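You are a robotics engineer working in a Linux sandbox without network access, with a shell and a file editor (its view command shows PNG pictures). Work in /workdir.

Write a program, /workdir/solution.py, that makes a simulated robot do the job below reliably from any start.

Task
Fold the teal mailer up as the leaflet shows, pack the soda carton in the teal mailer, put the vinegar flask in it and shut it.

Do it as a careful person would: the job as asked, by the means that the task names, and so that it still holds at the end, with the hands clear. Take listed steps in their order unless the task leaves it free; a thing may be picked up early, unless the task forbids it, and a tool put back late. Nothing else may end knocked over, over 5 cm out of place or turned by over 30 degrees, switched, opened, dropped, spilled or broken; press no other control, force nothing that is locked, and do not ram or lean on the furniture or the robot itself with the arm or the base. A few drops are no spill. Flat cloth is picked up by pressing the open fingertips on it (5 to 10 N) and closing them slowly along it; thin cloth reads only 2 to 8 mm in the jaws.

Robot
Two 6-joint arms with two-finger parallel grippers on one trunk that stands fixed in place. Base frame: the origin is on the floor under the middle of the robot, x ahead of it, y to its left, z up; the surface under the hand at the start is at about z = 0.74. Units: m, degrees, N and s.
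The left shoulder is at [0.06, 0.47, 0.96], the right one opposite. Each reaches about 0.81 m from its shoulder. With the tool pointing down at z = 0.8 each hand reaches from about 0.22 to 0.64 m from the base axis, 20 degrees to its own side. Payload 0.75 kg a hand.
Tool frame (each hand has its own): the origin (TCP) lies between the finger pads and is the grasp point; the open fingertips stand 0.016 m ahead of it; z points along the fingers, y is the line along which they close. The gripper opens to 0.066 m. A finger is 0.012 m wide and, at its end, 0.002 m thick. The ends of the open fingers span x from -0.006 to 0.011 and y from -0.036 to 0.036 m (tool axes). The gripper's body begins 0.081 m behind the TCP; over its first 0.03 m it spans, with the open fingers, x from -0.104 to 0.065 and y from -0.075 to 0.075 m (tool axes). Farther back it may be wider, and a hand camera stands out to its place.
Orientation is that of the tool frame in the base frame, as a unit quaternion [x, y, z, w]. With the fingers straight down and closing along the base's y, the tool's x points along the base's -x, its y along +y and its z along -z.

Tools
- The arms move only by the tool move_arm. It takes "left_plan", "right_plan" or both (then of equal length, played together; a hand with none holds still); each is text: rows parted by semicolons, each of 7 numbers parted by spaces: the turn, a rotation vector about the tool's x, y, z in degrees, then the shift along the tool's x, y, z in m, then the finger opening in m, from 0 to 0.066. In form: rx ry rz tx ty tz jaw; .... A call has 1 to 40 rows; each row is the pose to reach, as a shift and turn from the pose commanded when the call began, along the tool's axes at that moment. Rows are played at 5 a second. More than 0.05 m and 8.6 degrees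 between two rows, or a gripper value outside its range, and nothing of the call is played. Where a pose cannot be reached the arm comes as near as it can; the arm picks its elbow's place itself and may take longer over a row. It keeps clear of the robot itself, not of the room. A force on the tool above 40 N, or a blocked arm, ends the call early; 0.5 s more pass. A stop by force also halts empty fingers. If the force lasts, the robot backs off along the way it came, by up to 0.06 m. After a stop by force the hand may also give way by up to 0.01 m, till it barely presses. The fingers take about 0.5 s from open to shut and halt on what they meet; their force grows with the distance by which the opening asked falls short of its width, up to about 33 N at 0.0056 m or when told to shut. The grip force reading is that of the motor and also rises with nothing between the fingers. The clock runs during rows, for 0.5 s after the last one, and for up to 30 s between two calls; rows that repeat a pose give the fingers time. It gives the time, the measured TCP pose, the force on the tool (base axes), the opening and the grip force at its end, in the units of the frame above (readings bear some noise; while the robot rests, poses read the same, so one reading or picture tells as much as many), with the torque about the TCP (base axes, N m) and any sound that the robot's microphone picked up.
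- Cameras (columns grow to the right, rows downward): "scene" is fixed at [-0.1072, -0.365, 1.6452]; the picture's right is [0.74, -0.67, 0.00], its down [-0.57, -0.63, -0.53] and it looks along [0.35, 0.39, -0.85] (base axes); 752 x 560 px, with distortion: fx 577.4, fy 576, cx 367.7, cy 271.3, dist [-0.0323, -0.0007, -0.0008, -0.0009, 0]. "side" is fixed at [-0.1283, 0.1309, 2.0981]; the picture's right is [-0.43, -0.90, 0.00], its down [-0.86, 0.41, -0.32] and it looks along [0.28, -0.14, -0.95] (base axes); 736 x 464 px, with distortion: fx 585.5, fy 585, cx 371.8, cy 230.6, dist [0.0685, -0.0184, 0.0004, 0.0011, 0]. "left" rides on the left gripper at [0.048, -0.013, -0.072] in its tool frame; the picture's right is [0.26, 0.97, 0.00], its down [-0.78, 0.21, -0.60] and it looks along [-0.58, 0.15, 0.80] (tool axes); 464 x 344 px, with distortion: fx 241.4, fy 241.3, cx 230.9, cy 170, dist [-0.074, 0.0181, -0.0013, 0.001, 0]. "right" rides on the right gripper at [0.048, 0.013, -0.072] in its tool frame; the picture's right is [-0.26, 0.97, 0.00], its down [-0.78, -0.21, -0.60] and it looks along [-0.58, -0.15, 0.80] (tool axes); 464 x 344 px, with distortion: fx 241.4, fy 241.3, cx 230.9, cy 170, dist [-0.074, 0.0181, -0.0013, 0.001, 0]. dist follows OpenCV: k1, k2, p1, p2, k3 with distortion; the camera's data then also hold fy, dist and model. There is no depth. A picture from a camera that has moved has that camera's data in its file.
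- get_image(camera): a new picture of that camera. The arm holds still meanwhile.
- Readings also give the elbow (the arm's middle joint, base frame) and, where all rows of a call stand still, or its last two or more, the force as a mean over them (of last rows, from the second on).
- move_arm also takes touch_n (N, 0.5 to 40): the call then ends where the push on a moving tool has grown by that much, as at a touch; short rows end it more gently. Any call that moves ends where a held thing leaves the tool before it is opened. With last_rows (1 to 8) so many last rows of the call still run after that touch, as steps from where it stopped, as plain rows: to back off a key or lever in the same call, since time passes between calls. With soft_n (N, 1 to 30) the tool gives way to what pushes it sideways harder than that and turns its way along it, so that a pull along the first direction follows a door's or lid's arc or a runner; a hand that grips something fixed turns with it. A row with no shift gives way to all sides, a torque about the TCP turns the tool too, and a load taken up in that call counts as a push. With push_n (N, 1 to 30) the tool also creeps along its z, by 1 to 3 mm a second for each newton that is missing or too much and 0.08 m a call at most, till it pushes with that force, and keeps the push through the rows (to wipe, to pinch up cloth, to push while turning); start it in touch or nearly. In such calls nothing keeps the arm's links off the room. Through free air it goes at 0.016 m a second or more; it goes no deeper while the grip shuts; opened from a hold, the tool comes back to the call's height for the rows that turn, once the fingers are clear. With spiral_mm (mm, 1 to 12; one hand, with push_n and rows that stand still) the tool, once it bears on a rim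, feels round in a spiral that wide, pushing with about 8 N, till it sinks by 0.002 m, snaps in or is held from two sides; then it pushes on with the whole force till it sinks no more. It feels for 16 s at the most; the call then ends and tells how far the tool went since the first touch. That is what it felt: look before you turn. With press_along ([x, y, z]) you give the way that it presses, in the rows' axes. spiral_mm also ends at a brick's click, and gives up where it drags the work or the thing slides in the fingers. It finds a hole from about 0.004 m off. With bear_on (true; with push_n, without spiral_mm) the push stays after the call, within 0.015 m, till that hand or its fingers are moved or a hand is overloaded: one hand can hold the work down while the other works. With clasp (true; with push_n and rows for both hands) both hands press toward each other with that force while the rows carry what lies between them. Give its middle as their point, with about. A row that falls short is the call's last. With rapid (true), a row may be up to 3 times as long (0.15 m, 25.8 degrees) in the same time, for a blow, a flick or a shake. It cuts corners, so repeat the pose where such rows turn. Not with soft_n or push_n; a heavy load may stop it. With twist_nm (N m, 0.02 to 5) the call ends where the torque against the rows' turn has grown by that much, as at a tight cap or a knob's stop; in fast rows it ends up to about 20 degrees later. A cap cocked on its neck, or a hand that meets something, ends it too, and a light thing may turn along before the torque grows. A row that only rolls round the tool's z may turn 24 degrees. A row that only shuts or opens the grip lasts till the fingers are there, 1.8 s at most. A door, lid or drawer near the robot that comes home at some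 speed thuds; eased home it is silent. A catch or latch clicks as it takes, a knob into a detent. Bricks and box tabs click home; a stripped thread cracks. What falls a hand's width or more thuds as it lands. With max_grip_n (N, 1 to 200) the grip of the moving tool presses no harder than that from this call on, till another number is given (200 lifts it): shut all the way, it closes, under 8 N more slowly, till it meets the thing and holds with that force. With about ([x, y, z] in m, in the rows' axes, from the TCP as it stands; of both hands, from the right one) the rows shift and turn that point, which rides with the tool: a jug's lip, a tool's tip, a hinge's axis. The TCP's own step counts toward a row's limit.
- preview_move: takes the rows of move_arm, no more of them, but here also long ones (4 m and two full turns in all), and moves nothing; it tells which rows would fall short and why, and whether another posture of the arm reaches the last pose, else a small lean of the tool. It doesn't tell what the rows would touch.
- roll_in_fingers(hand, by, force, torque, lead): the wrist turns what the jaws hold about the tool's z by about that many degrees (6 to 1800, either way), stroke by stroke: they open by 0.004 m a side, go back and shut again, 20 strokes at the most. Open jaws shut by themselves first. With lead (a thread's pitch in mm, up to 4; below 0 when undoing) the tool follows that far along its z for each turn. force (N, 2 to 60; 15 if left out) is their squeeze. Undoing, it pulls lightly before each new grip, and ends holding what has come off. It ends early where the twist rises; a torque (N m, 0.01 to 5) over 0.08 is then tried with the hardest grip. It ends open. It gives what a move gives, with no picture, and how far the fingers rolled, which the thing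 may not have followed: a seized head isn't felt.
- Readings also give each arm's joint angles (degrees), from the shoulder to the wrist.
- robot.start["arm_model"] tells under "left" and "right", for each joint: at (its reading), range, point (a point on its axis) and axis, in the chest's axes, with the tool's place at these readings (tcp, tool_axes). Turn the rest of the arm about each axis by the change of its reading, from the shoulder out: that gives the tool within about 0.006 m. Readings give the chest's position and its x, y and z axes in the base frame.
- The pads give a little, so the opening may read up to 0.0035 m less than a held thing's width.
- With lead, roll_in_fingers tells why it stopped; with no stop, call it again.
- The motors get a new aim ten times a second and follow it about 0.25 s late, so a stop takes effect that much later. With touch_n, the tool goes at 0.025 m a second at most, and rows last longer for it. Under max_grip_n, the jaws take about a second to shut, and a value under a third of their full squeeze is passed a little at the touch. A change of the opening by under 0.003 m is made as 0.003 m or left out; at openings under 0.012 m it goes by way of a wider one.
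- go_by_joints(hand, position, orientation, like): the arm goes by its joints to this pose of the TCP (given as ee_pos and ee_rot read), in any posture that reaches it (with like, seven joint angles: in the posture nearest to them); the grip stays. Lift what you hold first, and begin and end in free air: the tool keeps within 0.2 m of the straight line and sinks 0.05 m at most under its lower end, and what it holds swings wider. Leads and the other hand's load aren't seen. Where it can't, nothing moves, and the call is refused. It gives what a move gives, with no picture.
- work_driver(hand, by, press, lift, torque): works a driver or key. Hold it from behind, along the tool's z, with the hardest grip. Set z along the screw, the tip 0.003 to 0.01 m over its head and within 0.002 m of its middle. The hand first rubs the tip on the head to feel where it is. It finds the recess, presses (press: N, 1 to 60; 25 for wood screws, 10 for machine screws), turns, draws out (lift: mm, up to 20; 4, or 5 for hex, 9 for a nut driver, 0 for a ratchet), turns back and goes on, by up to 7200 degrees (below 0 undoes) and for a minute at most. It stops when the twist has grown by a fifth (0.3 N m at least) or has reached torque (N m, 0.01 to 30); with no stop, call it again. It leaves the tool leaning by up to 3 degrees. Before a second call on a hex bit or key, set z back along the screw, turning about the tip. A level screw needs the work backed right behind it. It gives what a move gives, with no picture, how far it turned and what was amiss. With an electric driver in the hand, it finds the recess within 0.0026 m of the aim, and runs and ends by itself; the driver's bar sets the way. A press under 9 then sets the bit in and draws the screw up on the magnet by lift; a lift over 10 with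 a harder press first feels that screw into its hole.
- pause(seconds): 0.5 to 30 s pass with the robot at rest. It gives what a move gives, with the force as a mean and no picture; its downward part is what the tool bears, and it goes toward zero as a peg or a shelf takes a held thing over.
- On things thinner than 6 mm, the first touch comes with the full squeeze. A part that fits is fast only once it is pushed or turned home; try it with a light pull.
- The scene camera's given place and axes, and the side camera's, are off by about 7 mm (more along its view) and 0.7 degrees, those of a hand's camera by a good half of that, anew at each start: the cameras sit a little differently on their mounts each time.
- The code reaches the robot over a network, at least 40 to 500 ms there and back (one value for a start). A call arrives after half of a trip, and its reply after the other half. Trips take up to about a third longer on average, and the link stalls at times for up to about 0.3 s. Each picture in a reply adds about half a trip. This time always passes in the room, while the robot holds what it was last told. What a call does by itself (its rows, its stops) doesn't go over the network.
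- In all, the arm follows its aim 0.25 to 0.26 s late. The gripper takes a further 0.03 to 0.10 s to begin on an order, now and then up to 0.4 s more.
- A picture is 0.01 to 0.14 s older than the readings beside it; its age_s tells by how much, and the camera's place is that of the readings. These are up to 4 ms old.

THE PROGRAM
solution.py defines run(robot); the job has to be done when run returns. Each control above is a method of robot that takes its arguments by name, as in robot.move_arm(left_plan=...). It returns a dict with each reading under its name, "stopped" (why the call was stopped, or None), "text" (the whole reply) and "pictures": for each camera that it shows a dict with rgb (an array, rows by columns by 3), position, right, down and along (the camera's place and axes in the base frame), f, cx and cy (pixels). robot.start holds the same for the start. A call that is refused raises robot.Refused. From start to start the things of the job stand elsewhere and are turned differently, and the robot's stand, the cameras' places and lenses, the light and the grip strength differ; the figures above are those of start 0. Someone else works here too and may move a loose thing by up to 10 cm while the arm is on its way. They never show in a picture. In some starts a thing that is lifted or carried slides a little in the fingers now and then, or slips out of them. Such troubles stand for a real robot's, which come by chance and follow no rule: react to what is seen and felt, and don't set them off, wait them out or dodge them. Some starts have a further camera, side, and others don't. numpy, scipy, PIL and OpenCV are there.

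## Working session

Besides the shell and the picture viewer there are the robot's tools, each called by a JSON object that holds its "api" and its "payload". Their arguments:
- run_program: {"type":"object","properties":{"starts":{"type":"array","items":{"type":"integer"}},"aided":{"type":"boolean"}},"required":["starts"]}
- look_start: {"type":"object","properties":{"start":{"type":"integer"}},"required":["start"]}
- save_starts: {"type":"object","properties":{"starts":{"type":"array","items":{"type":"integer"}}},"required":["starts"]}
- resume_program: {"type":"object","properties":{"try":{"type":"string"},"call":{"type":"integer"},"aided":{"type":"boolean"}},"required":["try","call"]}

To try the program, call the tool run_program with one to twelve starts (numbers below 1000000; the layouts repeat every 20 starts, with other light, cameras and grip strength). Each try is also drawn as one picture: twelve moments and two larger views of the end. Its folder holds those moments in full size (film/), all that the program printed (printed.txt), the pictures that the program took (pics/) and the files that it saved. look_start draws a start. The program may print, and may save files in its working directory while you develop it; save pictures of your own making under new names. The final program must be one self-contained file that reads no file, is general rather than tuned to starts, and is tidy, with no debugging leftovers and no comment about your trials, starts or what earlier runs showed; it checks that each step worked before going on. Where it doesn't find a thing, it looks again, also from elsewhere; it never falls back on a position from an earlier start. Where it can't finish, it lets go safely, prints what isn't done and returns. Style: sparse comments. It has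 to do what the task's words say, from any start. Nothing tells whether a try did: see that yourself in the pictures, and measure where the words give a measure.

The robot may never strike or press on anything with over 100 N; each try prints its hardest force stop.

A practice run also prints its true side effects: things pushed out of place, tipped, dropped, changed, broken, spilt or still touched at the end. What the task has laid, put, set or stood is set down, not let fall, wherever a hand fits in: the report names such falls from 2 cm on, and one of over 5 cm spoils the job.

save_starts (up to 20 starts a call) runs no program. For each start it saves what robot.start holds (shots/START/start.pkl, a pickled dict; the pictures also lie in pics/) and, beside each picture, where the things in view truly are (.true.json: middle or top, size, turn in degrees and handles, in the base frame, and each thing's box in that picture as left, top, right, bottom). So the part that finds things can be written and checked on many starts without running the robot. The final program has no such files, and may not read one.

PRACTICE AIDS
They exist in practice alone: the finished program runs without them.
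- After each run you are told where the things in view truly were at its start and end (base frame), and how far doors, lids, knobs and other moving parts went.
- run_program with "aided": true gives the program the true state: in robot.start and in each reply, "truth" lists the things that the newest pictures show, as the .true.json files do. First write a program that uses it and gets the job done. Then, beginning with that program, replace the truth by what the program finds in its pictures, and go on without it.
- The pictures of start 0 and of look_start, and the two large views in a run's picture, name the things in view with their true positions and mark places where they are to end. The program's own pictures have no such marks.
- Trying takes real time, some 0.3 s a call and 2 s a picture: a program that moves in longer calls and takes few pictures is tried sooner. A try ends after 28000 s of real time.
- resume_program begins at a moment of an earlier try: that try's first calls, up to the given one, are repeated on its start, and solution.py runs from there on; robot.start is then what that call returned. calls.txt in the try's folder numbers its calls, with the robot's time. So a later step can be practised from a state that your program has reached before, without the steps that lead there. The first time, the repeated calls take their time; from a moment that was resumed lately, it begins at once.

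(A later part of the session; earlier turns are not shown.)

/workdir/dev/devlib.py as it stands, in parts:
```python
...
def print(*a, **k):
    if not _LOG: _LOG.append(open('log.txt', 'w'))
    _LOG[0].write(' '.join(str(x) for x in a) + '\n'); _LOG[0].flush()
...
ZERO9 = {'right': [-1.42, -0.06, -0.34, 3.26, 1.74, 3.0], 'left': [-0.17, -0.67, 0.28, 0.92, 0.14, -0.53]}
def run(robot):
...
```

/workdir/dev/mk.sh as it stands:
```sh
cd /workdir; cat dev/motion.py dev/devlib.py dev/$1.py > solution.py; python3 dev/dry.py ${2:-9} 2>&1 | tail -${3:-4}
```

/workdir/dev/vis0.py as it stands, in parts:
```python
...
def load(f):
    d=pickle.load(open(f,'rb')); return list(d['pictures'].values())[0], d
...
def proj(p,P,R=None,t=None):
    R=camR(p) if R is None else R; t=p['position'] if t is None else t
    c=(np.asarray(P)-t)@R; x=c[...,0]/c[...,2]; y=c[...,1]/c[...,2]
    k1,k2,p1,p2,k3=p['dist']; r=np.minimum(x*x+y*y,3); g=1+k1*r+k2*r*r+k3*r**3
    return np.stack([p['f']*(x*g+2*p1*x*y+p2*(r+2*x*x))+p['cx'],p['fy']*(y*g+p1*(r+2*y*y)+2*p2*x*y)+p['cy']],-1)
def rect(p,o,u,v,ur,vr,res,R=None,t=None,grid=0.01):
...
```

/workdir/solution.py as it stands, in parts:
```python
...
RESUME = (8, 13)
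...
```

```bash
cd /workdir; cat $(ls -d runs/* | tail -1)/log.txt
```

```text
14 t21 r aim [ 80.  -97.6  53.7] err [  9.4 -18.7  -8.4] F [ -4 -11  -2] w 66.0 | [0.347, -0.024, 0.75] -88.0 0; RBE 16
15 t23 r aim [ 80.  -93.6  55.7] err [ 10.6 -20.7  -8.5] F [ -3 -13  -4] w 66.0 | [0.348, -0.023, 0.75] -88.0 0; RBE 18
16 t24 r aim [ 80.  -89.6  57.7] err [ 13.6 -22.2  -7.1] F [ -2 -14  -1] w 66.0 | [0.349, -0.023, 0.75] -87.0 0; RBE 22
17 t25 r aim [ 80.  -85.6  58.7] err [ 15.  -24.8  -7.1] F [ -2 -14   0] w 66.0 | [0.349, -0.022, 0.75] -87.0 0; RBE 23
18 t26 r aim [ 80.  -81.6  59.7] err [ 17.4 -25.7  -6.1] F [ -5 -16   4] w 66.0 | [0.35, -0.022, 0.75] -86.0 0; RBE 26
19 t28 r aim [ 80.  -77.6  60.7] err [ 20.1 -26.6  -4. ] F [ -7 -17   6] w 66.0 | [0.351, -0.021, 0.75] -86.0 0; RBE 29
20 t29 r aim [ 80.  -73.6  61.7] err [ 22.2 -27.   -1.8] F [ -9 -18  11] w 66.0 | [0.352, -0.02, 0.75] -85.0 0; RBE 33
21 pic right [0.352, -0.02, 0.75] -85.0 0; RBE 33
22 t33 r aim [  80.  -155.    40.5] err [ 0.  -0.3 -0.9] F [-4 -3 -1] w 0.0 | [0.352, -0.02, 0.75] -85.0 0; RBE 12
23 t37 r aim [ 80.  -96.1  37.5] err [ 2.8 -2.8 -0.7] F [-2 -5 -1] w 0.0 | [0.352, -0.02, 0.75] -84.0 0; RBE 66
24 t40 r aim [  80.  -127.6   16.7] err [ 1.4 -0.9 -1.4] F [0 0 3] w 0.0 | [0.352, -0.02, 0.75] -84.0 0; RBE 31
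25 t43 r aim [ 80.  -75.2  34.7] err [ 1.8 -3.7 -2.7] F [-7 -7  3] w 0.0 | [0.353, -0.02, 0.75] -84.0 0; RBE 94
26 t46 r aim [  80.  -124.6   23. ] err [ 0.4 -1.6 -1.5] F [1 1 2] w 0.0 | [0.353, -0.02, 0.75] -84.0 0; RBE 46
27 t49 r aim [ 80.  -59.7  20.5] err [ 1.9 -2.4 -1.6] F [-5 -7  5] w 0.0 | [0.353, -0.02, 0.75] -84.0 0; RBE 139
28 pic left [0.353, -0.02, 0.75] -84.0 0; RBE 139
29 t54 r aim [  80.  -124.5   31.9] err [-1.  -1.3 -3.6] F [ 5  2 -6] w 0.0 | [0.353, -0.02, 0.75] -84.0 0; RBE 73
31 pic left [0.353, -0.02, 0.75] -84.0 0; RBE 73
```

```bash
cd /workdir
cd dev; python3 - <<'EOF'
from vis0 import *
import json
ims=[]
def line(im,p,a,b,col):
    uv=proj(p,np.linspace(a,b,30)); cv2.polylines(im,[np.round(uv*16).astype(np.int32)],False,col,1,cv2.LINE_AA,4)
for s,c in ((1,'scene'),(9,'scene'),(2,'scene'),(15,'scene')):
    p=pickle.load(open(f'../shots/{s}/start.pkl','rb'))['pictures'][c]; im=(255*(p['rgb'][:,:,::-1]/255.)**0.6).astype(np.uint8).copy()
    line(im,p,[0.18,-0.5,0.833],[0.18,0.5,0.833],(0,0,255)); line(im,p,[0.18,-0.5,0.783],[0.18,0.5,0.783],(0,255,0))
    ims.append(im)
cv2.imwrite('/tmp/a.png',np.vstack([np.hstack(ims[:2]),np.hstack(ims[2:])]))
for s in range(20):
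    T={}
    for c in ['scene','side','left','right']:
        for t in json.load(open(f'../shots/{s}/pics/000_{c}.true.json'))['things']: T[t['name']]=t
    if 'cleaning kit leaflet' in T: print(s,T['cleaning kit leaflet'],T['teal mailer']['centre'])
print([t for t in load('../runs/002_start1/r2.pkl')[1]['truth'] if 'leaf' in t['name']])
ims=[]
for s in range(20):
    p=pickle.load(open(f'../shots/{s}/start.pkl','rb'))['pictures']['side']
    c=[t for t in json.load(open(f'../shots/{s}/pics/000_side.true.json'))['things'] if t['name']=='teal mailer'][0]['centre']
    ims.append(rect(p,c,[0,-1,0],[-1,0,0],(-0.45,0.45),(-0.45,0.15),0.0025,grid=0))
cv2.imwrite('/tmp/b.png',np.vstack([np.hstack(ims[i:i+5]) for i in range(0,20,5)]))
EOF
```

```text
[{'name': 'cleaning kit leaflet', 'centre': [0.757, 0.14, 0.873], 'size': [0.42, 0.193, 0.265], 'yaw': -89.0, 'tilt': 0, 'foot_top_z': [0.74, 1.005]}]
```

View /tmp/a.png

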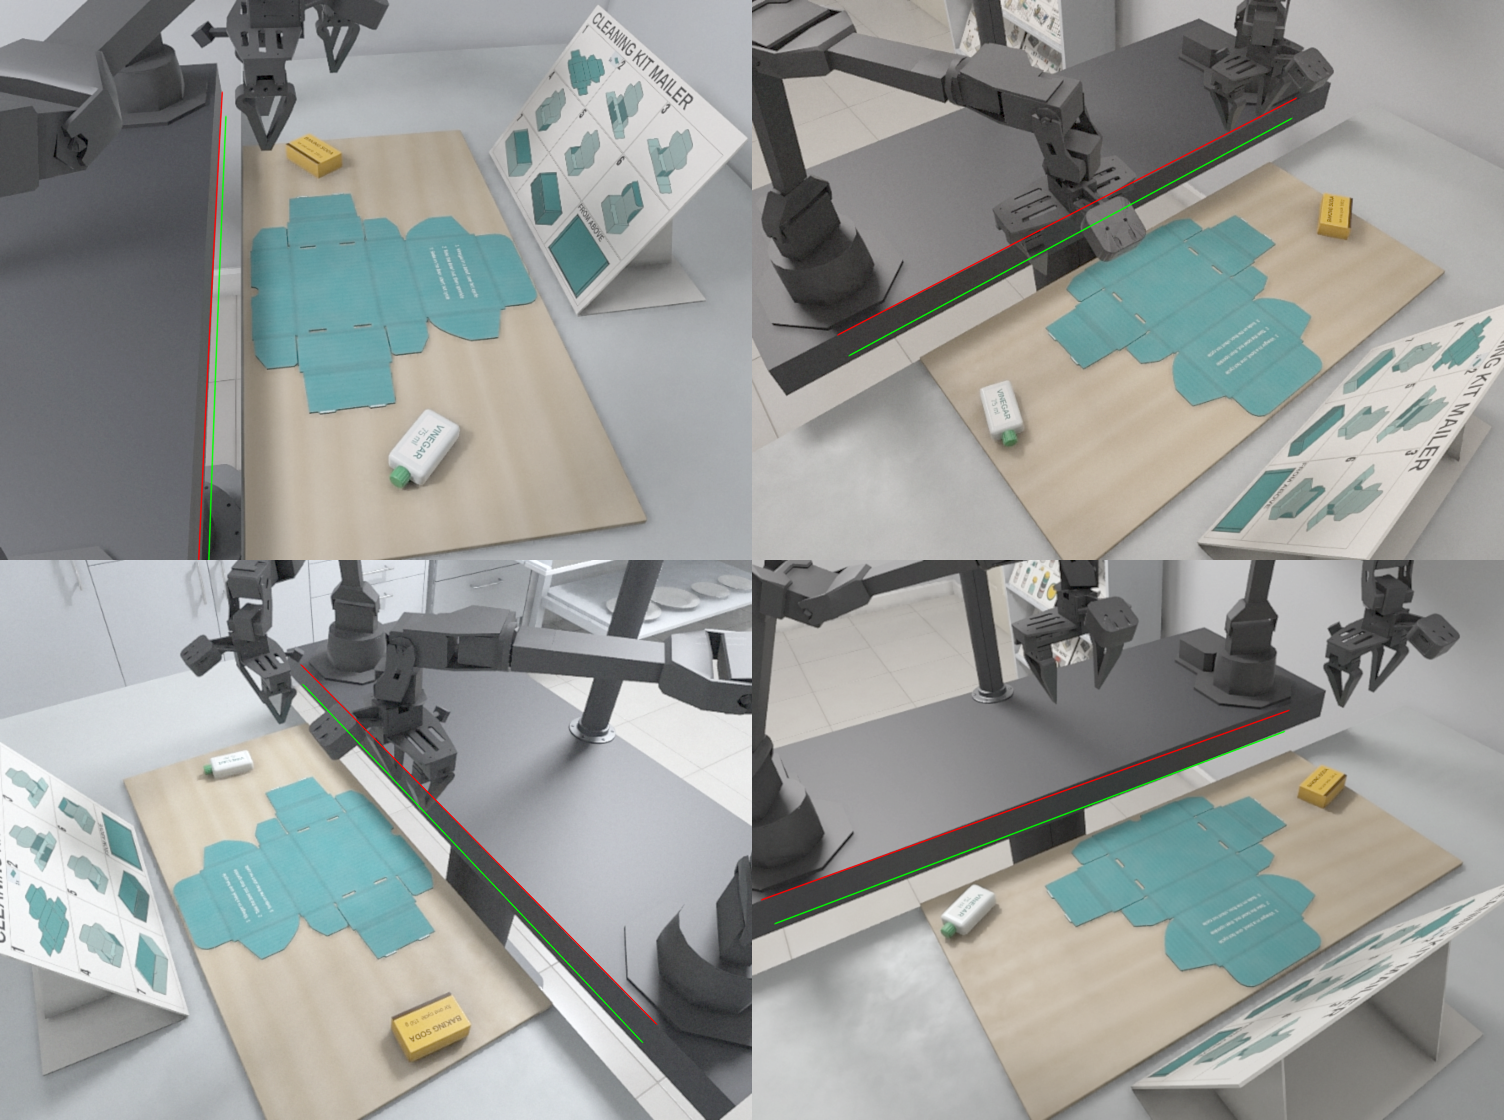

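View /tmp/b.png

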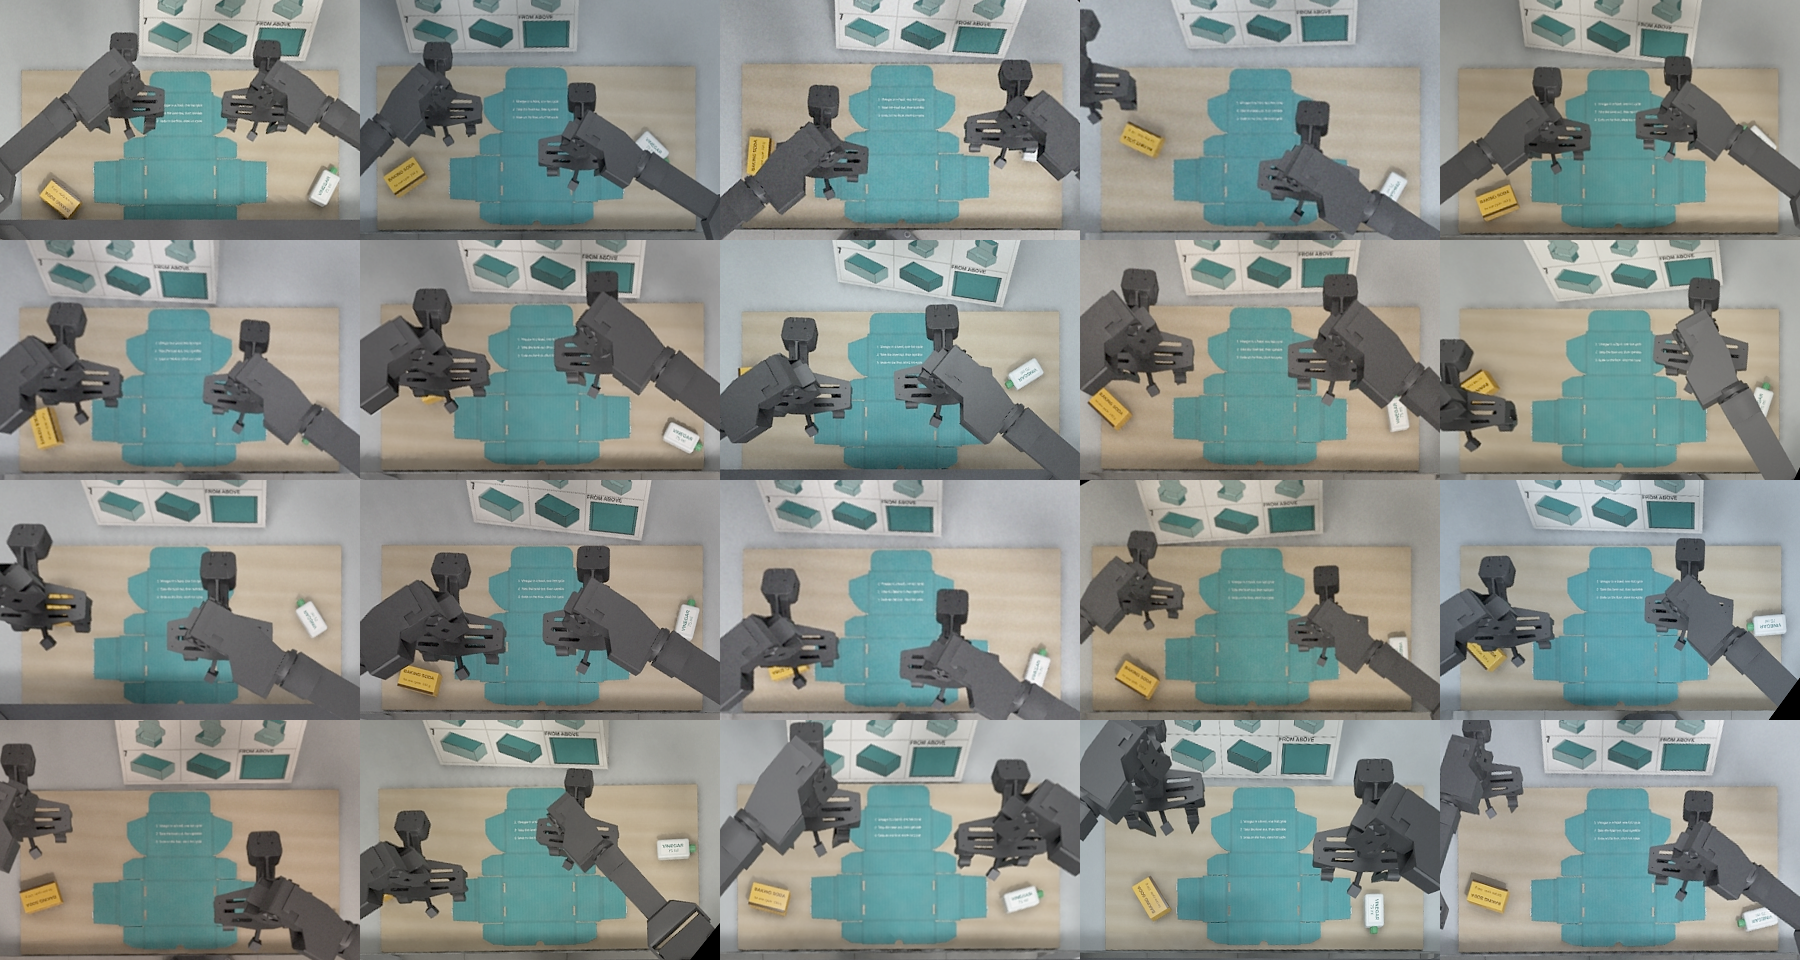

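```bash
cd /workdir && ls && ls dev runs && cat dev/motion.py
```

```text
dev
pics
runs
shots
solution.py
start0
dev:
cal6.pkl
calfit.py
calmodel.py
devlib.py
dry.py
e1.py
e2.py
e3.py
e4.py
e5.py
e6.py
e7.py
kin_check.py
lib0.py
mk.sh
mont.py
motion.py
outline0.py
stiff.py
vis0.py

runs:
002_start1
003_start1
004_start1
005_start9
006_start9
007_start9
008_start9
009_start9
010_start9
011_start9
import math

import cv2
import numpy as np
from scipy.ndimage import map_coordinates
from scipy.optimize import least_squares
from scipy.spatial.transform import Rotation

X, Y, Z = np.eye(3)
SIDES = {'left': 1, 'right': -1}
OPEN = 0.066
TIP = np.array([0.0025, 0.0, 0.016])
LINKS = np.array([[0, 0, 0], [0, 0, 0], [0.0596, 0, 0.3], [0, 0, 0.2], [0, 0, 0.1], [0, 0, 0.1998]])
LIMITS = np.radians([[-175, 175], [-104, 70], [13, 178], [-175, 175], [-105, 126], [-175, 175]])
STIFFNESS = np.array([60.0, 265.0, 227.0, 30.0, 90.0, 10.0])
FRICTION = np.radians([0.28, 0.58, 0.40, 0.25, 0.15, 0.30])
SAG = np.radians([0.0, 0.95, 0.40, -0.15, 0.15, 0.0])


def unit(v):
    v = np.asarray(v, float)
    return v / np.linalg.norm(v)


def rotvec(v):
    return cv2.Rodrigues(np.asarray(v, float))[0]


def turn(axis, degrees):
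    return rotvec(unit(axis) * math.radians(degrees))


def vector_of(R):
    return Rotation.from_matrix(R).as_rotvec()


def frame(z, y):
    """Tool axes with the fingers along z, closing as nearly as may be along y."""
    z = unit(z)
    y = unit(y - z * np.dot(y, z))
    return np.column_stack([np.cross(y, z), y, z])


def forward(side, q):
    """TCP, tool axes, joint points and joint axes at the joint angles q."""
    R, p = np.eye(3), np.array([0.06, 0.47 * side, 0.96])
    points, axes = [], []
    for link, axis, angle in zip(LINKS, (-side * Z, Y, Y, -side * Z, Y, -side * Z), q):
        p = p + R @ link
        points.append(p)
        axes.append(R @ axis)
        R = R @ rotvec(axis * angle)
    return p, R, np.array(points), np.array(axes)


def inverse(side, p, R):
    """Joint angles for a tool pose, or None if it is too far away."""
    w = p - LINKS[5, 2] * R[:, 2] - [0.06, 0.47 * side, 0.96]
    upper, fore, crook = math.hypot(0.0596, 0.3), 0.3, math.atan2(0.0596, 0.3)
    cosine = (w @ w - upper ** 2 - fore ** 2) / (2 * upper * fore)
    if abs(cosine) > 1:
        return None
    bend, yaw = math.acos(cosine), math.atan2(w[1], w[0])
    shoulder = (math.atan2(math.hypot(w[0], w[1]), w[2]) - crook
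                - math.atan2(fore * math.sin(bend), upper + fore * cosine))
    M = (rotvec(Z * yaw) @ rotvec(Y * (shoulder + bend + crook))).T @ R
    return np.array([-side * yaw, shoulder, bend + crook, -side * math.atan2(M[1, 2], M[0, 2]),
                     math.acos(np.clip(M[2, 2], -1, 1)), -side * math.atan2(M[2, 1], -M[2, 0])])


class Failed(Exception):
    pass


class Aim:
    """Where a hand is meant to be: the point midway between its fingertips, its axes, opening and push."""

    def __init__(self, p, R, jaw=0.0, force=(0, 0, 0)):
        self.p, self.R, self.jaw, self.force = np.array(p, float), R, jaw, np.array(force, float)

    def but(self, **changes):
        return Aim(**{**vars(self), **changes})

    def shifted(self, by):
        return self.but(p=self.p + by, force=(0, 0, 0))

    def toward(self, other, part):
        mix = lambda a, b: a + (b - a) * part
        R = self.R @ rotvec(vector_of(self.R.T @ other.R) * part)
        return Aim(mix(self.p, other.p), R, mix(self.jaw, other.jaw), mix(self.force, other.force))


class Arm:
    """One arm, with its joints' zero errors, sag and friction allowed for."""

    def __init__(self, name, reading):
        self.name, self.side = name, SIDES[name]
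        self.zero = np.zeros(6)
        self.bias = SAG.copy()
        self.read(reading)
        self.adopt()

    def read(self, reading):
        self.read_p = np.array(reading[self.name + '_ee_pos'])
        self.read_R = Rotation.from_quat(reading[self.name + '_ee_rot']).as_matrix()
        self.q = np.radians(np.delete(reading[self.name + '_joint angles'], 2))
        self.width = reading[self.name + '_gripper_width']

    def adopt(self):
        self.wanted = self.q.copy()
        self.commanded = self.q - self.bias
        self.sense = np.zeros(6)
        self.aim = Aim(*self.tip(), self.width)

    def tip(self):
        p, R = forward(self.side, self.q + self.zero)[:2]
        return p + R @ TIP, R

    def joints_for(self, aim):
        q = inverse(self.side, aim.p - aim.R @ TIP, aim.R)
        return None if q is None else q - self.zero

    def rows(self, aims):
        p0, R0 = forward(self.side, self.commanded)[:2]
        rows = []
        for aim in aims:
            q = self.joints_for(aim)
            if q is None:
                raise Failed(f'the {self.name} hand cannot reach {aim.p.round(3)}')
            self.sense = np.clip(self.sense + (q - self.wanted) / math.radians(0.15), -1, 1)
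            _, _, points, axes = forward(self.side, q)
            torque = np.einsum('ij,ij->i', axes, np.cross(aim.p - points, aim.force))
            self.wanted, self.aim = q, aim
            self.commanded = q - self.bias + FRICTION * self.sense + torque / STIFFNESS
            if np.any(self.commanded < LIMITS[:, 0] + 0.01) or np.any(self.commanded > LIMITS[:, 1] - 0.01):
                raise Failed(f'the {self.name} hand cannot reach {aim.p.round(3)} {np.degrees(self.commanded).round()}')
            p, R = forward(self.side, self.commanded)[:2]
            row = [*np.degrees(vector_of(R0.T @ R)), *(R0.T @ (p - p0)), min(max(aim.jaw, 0.0), OPEN)]
            rows.append(' '.join(f'{value:.5f}' for value in row))
        return '; '.join(rows)


class Rig:
    def __init__(self, robot):
        self.robot = robot
        self.arms = {name: Arm(name, robot.start) for name in SIDES}
        self.left, self.right = self.arms['left'], self.arms['right']
        self.reply = robot.start

    def take(self, reply):
        self.reply = reply
        for arm in self.arms.values():
            arm.read(reply)

    def move(self, ways, speed=0.15, spin=35.0, **options):
        """Plays each arm's list of aims; both arms reach their n-th aims together."""
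        ways = {arm: [arm.aim] + list(way) for arm, way in ways.items()}
        legs = max(len(way) for way in ways.values())
        plans = {arm: [] for arm in ways}
        for k in range(1, legs):
            ends = {arm: (way[min(k - 1, len(way) - 1)], way[min(k, len(way) - 1)]) for arm, way in ways.items()}
            count = max(1, *(math.ceil(5 * max(np.linalg.norm(b.p - a.p) / speed,
                                               math.degrees(np.linalg.norm(vector_of(a.R.T @ b.R))) / spin,
                                               np.linalg.norm(b.force - a.force) / 15.0) - 1e-6)
                             for a, b in ends.values()))
            for arm, (a, b) in ends.items():
                plans[arm] += [a.toward(b, (i + 1) / count) for i in range(count)]
        for first in range(0, len(next(iter(plans.values()))), 40):
            rows = {arm.name + '_plan': arm.rows(plan[first:first + 40]) for arm, plan in plans.items()}
            self.take(self.robot.move_arm(**rows, **options))
            if self.reply['stopped']:
                raise Failed(f'a move was stopped: {self.reply["stopped"]}')
```

```bash
cd /workdir && cat dev/devlib.py dev/mk.sh dev/dry.py dev/e6.py dev/e7.py dev/mont.py dev/vis0.py
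```

```text
# ---------------- dev only
import pickle, re, os, glob, traceback
np.set_printoptions(precision=1, suppress=True, linewidth=200)
_LOG = []
def print(*a, **k):
    if not _LOG: _LOG.append(open('log.txt', 'w'))
    _LOG[0].write(' '.join(str(x) for x in a) + '\n'); _LOG[0].flush()
def short(n):
    return ''.join(w[0] for w in n.replace('teal mailer ', '').split()).upper() if n != 'teal mailer lid' else 'LID'
class Spy:
    def __init__(self, robot):
        self.robot = robot; self.n = 0; self.rig = None; self.hist = []; self.truth = {}; self.k = 0
        self.Refused = getattr(robot, 'Refused', KeyError)
        self.start = robot.start
        self.note(self.start)
    def note(self, r):
        for t in r.get('truth') or []: self.truth[t['name']] = t
    def tline(self, r):
        return '; '.join((short(t['name']) + ' %d' % t['now']) if 'now' in t else '%s %s %s' % (t.get('centre'), t.get('yaw'), t.get('tilt')) for t in r.get('truth') or [] if 'mailer' in t['name'] and 'inside' not in t['name'] and abs(t.get('now', 9)) > 0.5)
    def __getattr__(self, name):
        def call(**kw):
            r = getattr(self.robot, name)(**kw); self.n += 1; self.note(r)
            if name == 'get_image':
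                self.k += 1
                if r: pickle.dump(dict(r, last={k: v for k, v in self.rig.reply.items() if k != 'pictures'}, state=self.state()), open('p%03d.pkl' % self.n, 'wb'))
                print(self.n, 'pic', kw['camera'], self.tline(r))
            elif 'time' in r:
                for a in self.rig.arms.values():
                    a.read(r)
                    if a.name + '_plan' in kw or kw.get('hand') == a.name:
                        p, R = a.tip()
                        print(self.n, 't%.0f' % r['time'], a.name[0], 'aim', (a.aim.p - self.origin) * 1000, 'err', (p - a.aim.p) * 1000, 'F', np.array(r[a.name + '_wrist_force']).round().astype(int), 'w %.1f' % (a.width * 1000), '|', self.tline(r))
                for k, v in r.items():
                    if not re.match('(left|right)(_| joints)|chest|truth|pictures|text|time', k) and v is not None: print('   !!', k, ':', v)
            self.hist.append((self.n, name, {k: v for k, v in r.items() if k != 'pictures'}, pickle.dumps(self.state())))
            return r
        return call
    origin = np.zeros(3)
    def state(self):
        plain = lambda v: ('Aim', vars(v)) if isinstance(v, Aim) else v
        return dict(arms={n: {k: plain(v) for k, v in vars(a).items()} for n, a in self.rig.arms.items()}, truth=self.truth, reply={k: v for k, v in self.rig.reply.items() if k != 'pictures'})
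    def restore(self, run, call):
        H = pickle.load(open(glob.glob('/workdir/runs/%03d_*/hist.pkl' % run)[0], 'rb'))
        n, _, r, st = [h for h in H if h[0] == call][0]; st = pickle.loads(st)
        self.n = call; self.truth = st['truth']
        if 'time' not in self.start: self.start = st['reply']
        self.rig = Rig(self)
        for n, d in st['arms'].items():
            for k, v in d.items(): setattr(self.rig.arms[n], k, Aim(**v[1]) if isinstance(v, tuple) and v[0] == 'Aim' else v)
        return self.rig
ZERO9 = {'right': [-1.42, -0.06, -0.34, 3.26, 1.74, 3.0], 'left': [-0.17, -0.67, 0.28, 0.92, 0.14, -0.53]}
def run(robot):
    spy = Spy(robot)
    try:
        if RESUME: rig = spy.restore(*RESUME)
        else:
            rig = spy.rig = Rig(spy)
            for n, z in ZERO9.items(): rig.arms[n].zero = np.radians(z); rig.arms[n].adopt()
        experiment(rig, spy)
    except Exception:
        print(traceback.format_exc())
        if getattr(robot, 'fake', 0): raise
    pickle.dump(spy.hist, open('hist.pkl', 'wb'))
cd /workdir; cat dev/motion.py dev/devlib.py dev/$1.py > solution.py; python3 dev/dry.py ${2:-9} 2>&1 | tail -${3:-4}
import sys, pickle, importlib.util, io, contextlib, os, gc
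import numpy as np
from scipy.spatial.transform import Rotation
spec=importlib.util.spec_from_file_location('solution','/workdir/solution.py'); S=importlib.util.module_from_spec(spec); spec.loader.exec_module(S)
rigs=[]; oi=S.Rig.__init__
def ni(self,*a): oi(self,*a); rigs.append(self)
S.Rig.__init__=ni
class Fake:
    fake=1
    def __init__(s,n): s.start=pickle.load(open(f'/workdir/shots/{n}/start.pkl','rb')); s.start.pop('arm_model'); s.t=0
    def move_arm(s,**k):
        r=dict(s.start)
        for key,v in k.items():
            if key.endswith('_plan'):
                A=np.array([[float(x) for x in row.split()] for row in ('0 0 0 0 0 0 0;'+v).split(';')]); R=Rotation.from_rotvec(A[:,:3],degrees=True)
                assert np.degrees((R[:-1].inv()*R[1:]).magnitude()).max()<8.6 and np.linalg.norm(np.diff(A[:,3:6],axis=0),axis=1).max()<0.05, 'row too long'
                n=len(A)-1
        s.t+=k.get('seconds') or n*0.2+0.9; r['time']=s.t
        for a in rigs[-1].arms.values(): r[a.name+'_joint angles']=np.insert(np.degrees(a.wanted),2,0); r[a.name+'_gripper_width']=a.aim.jaw
        return r
    pause=move_arm
    def get_image(s,**k): return {}
os.makedirs('/tmp/dry',exist_ok=True); os.chdir('/tmp/dry')
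f=Fake(int(sys.argv[1]) if len(sys.argv)>1 else 9); S.run(f)
print('dry ok',f.t)
RESUME = None
def experiment(rig, spy):
    c = spy.origin = np.array([0.342, -0.02, 0.749])
    P = lambda x, y, z: c + np.array([x, y, z]) / 1000
    L, R = rig.left, rig.right
    pic = lambda cam: spy.get_image(camera=cam)
    RL = frame([0, -0.7, -1], X)
    RR = frame([0, 1.4, -1], Y)
    A = lambda y, z, f=(0, 0, 0), x=80: Aim(P(x, y, z) + RR[:, 1] * 0.033, RR, OPEN, f)
    rig.move({L: [Aim(P(10, 10, 100), RL, OPEN), Aim(P(10, 10, 20), RL, OPEN)], R: [A(-160, 100), A(-160, 20)]})
    rig.move({L: [Aim(P(10, 10, 3), RL, OPEN), Aim(P(10, 10, 3), RL, OPEN, (0, 0, -20))], R: [A(-160, 0), A(-160, 0, (0, 0, -3))]}, speed=0.03)
    pic('right')
    rig.move({R: [A(-143, 0, (0, 0, -3))]}, speed=0.02)
    pic('right')
    rig.move({R: [A(-143, 0, (0, 5, -3))]}, speed=0.02)
    pic('right')
    rig.move({R: [A(-143, 0, (0, 5, 0))]}, speed=0.02)
    rig.move({R: [A(-143, 4, (0, 5, 0))]}, speed=0.005)
    pic('right')
    rig.move({R: [A(-141, 12, (0, 4, 0))]}, speed=0.01)
    pic('right')
    rig.move({R: [A(-125, 25)]}, speed=0.02)
    pic('right')
RESUME = (8, 13)
def experiment(rig, spy):
    c = spy.origin = np.array([0.345, -0.025, 0.749])
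    P = lambda x, y, z: c + np.array([x, y, z]) / 1000
    L, R = rig.left, rig.right
    pic = lambda cam: spy.get_image(camera=cam)
    def A(y, z, f=(0, 0, 0), x=80, tilt=54, jaw=OPEN):
        RR = frame(turn(X, tilt) @ -Z, Y)
        return Aim(P(x, y, z) + RR[:, 1] * jaw / 2, RR, jaw, f)
    def arc(a, r=53, y0=-90, f=4, **k):
        u = np.array([0, -math.cos(math.radians(a)), math.sin(math.radians(a))])
        return A(y0 + r * u[1], 3 + r * u[2], -f * u, **k)
    ang = lambda: spy.truth['teal mailer right back ear']['now']
    for y, z in [(-117, 27), (-113, 29), (-109, 31), (-105, 32), (-101, 33), (-97, 34), (-93, 35)]:
        rig.move({R: [A(y, z)]}, speed=0.02)
    pic('right')
    if ang() < 10: return
    rig.move({R: [arc(40, 75, f=0), arc(30, 75, f=0, tilt=35, jaw=0)]}, speed=0.05)
    k = dict(tilt=35, jaw=0, f=0)
    rig.move({R: [arc(5, 60, **k), arc(10, 35, **k), arc(50, 35, **k), arc(80, 35, **k)]}, speed=0.03)
    rig.move({R: [arc(20, 40, **k)]}, speed=0.03)
    rig.move({R: [arc(80, 35, **k), arc(115, 35, **k)]}, speed=0.03)
    rig.move({R: [arc(80, 40, **k), arc(30, 40, **k)]}, speed=0.03)
    rig.move({R: [arc(80, 35, **k), arc(115, 35, **k), arc(150, 35, **k)]}, speed=0.03)
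    pic('left')
    rig.move({R: [arc(110, 45, **k), arc(40, 45, **k)]}, speed=0.03)
    rig.take(spy.pause(seconds=20))
    pic('left')
import sys, pickle, glob, os
import numpy as np, cv2
# usage: mont.py run cols scale names...
run=sorted(glob.glob('/workdir/runs/%03d_*'%int(sys.argv[1])))[0] if sys.argv[1]!='last' else sorted(glob.glob('/workdir/runs/*'))[-1]
cols=int(sys.argv[2]); sc=float(sys.argv[3]); ims=[]
for n in sys.argv[4:]:
    for f in sorted(glob.glob(f'{run}/{n}.pkl'),key=os.path.getmtime) or sorted(glob.glob(f'{run}/{n}.png')):
        if f.endswith('pkl'):
            d=pickle.load(open(f,'rb')); cam,p=list(d['pictures'].items())[0]; im=p['rgb'][:,:,::-1]
        else:
            im=cv2.imread(f); cam=f.split('_')[-1][:-4]
        if cam in('left','right'): im=im[::-1,::-1]
        W,H=int(464*sc),int(344*sc)
        k=min(W/im.shape[1],H/im.shape[0])
        im=cv2.resize(np.ascontiguousarray(im),None,fx=k,fy=k,interpolation=cv2.INTER_AREA if k<1 else cv2.INTER_CUBIC)
        im=(255*(im/255.)**0.7).astype(np.uint8)
        o=np.zeros((H,W,3),np.uint8); o[:im.shape[0],:im.shape[1]]=im[:H,:W]
        cv2.putText(o,os.path.basename(f)[:-4],(4,14),0,0.5,(0,255,255),1); ims.append(o)
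while len(ims)%cols: ims.append(ims[0]*0)
cv2.imwrite('/tmp/a.png',np.vstack([np.hstack(ims[i:i+cols]) for i in range(0,len(ims),cols)]))
import numpy as np, cv2, pickle
from scipy.spatial.transform import Rotation as Rot
def load(f):
    d=pickle.load(open(f,'rb')); return list(d['pictures'].values())[0], d
def camR(p):
    M=np.column_stack([p['right'],p['down'],p['along']]); u,_,v=np.linalg.svd(M); return u@v
def proj(p,P,R=None,t=None):
    R=camR(p) if R is None else R; t=p['position'] if t is None else t
    c=(np.asarray(P)-t)@R; x=c[...,0]/c[...,2]; y=c[...,1]/c[...,2]
    k1,k2,p1,p2,k3=p['dist']; r=np.minimum(x*x+y*y,3); g=1+k1*r+k2*r*r+k3*r**3
    return np.stack([p['f']*(x*g+2*p1*x*y+p2*(r+2*x*x))+p['cx'],p['fy']*(y*g+p1*(r+2*y*y)+2*p2*x*y)+p['cy']],-1)
def rect(p,o,u,v,ur,vr,res,R=None,t=None,grid=0.01):
    a=np.arange(ur[0],ur[1],res); b=np.arange(vr[0],vr[1],res)
    P=np.asarray(o)+a[None,:,None]*np.asarray(u)+b[:,None,None]*np.asarray(v)
    uv=proj(p,P,R,t).astype(np.float32)
    im=cv2.remap(np.ascontiguousarray(p['rgb'][:,:,::-1]),uv[...,0],uv[...,1],cv2.INTER_CUBIC)
    im=(255*(im/255.)**0.7).astype(np.uint8)
    if grid:
        ov=im.copy()
        for g in np.arange(np.ceil(ur[0]/grid),ur[1]/grid):
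            x=int(round((g*grid-ur[0])/res)); cv2.line(ov,(x,0),(x,9999),(0,0,255) if g%5==0 else (255,255,255),1)
            if g%2==0: cv2.putText(im,'%d'%round(g*grid*1000),(x+1,10),0,0.35,(0,0,0),1)
        for g in np.arange(np.ceil(vr[0]/grid),vr[1]/grid):
            y=int(round((g*grid-vr[0])/res)); cv2.line(ov,(0,y),(9999,y),(0,0,255) if g%5==0 else (255,255,255),1)
            if g%2==0: cv2.putText(im,'%d'%round(g*grid*1000),(1,y-1),0,0.35,(0,0,0),1)
        im=cv2.addWeighted(im,0.75,ov,0.25,0)
    return im
```

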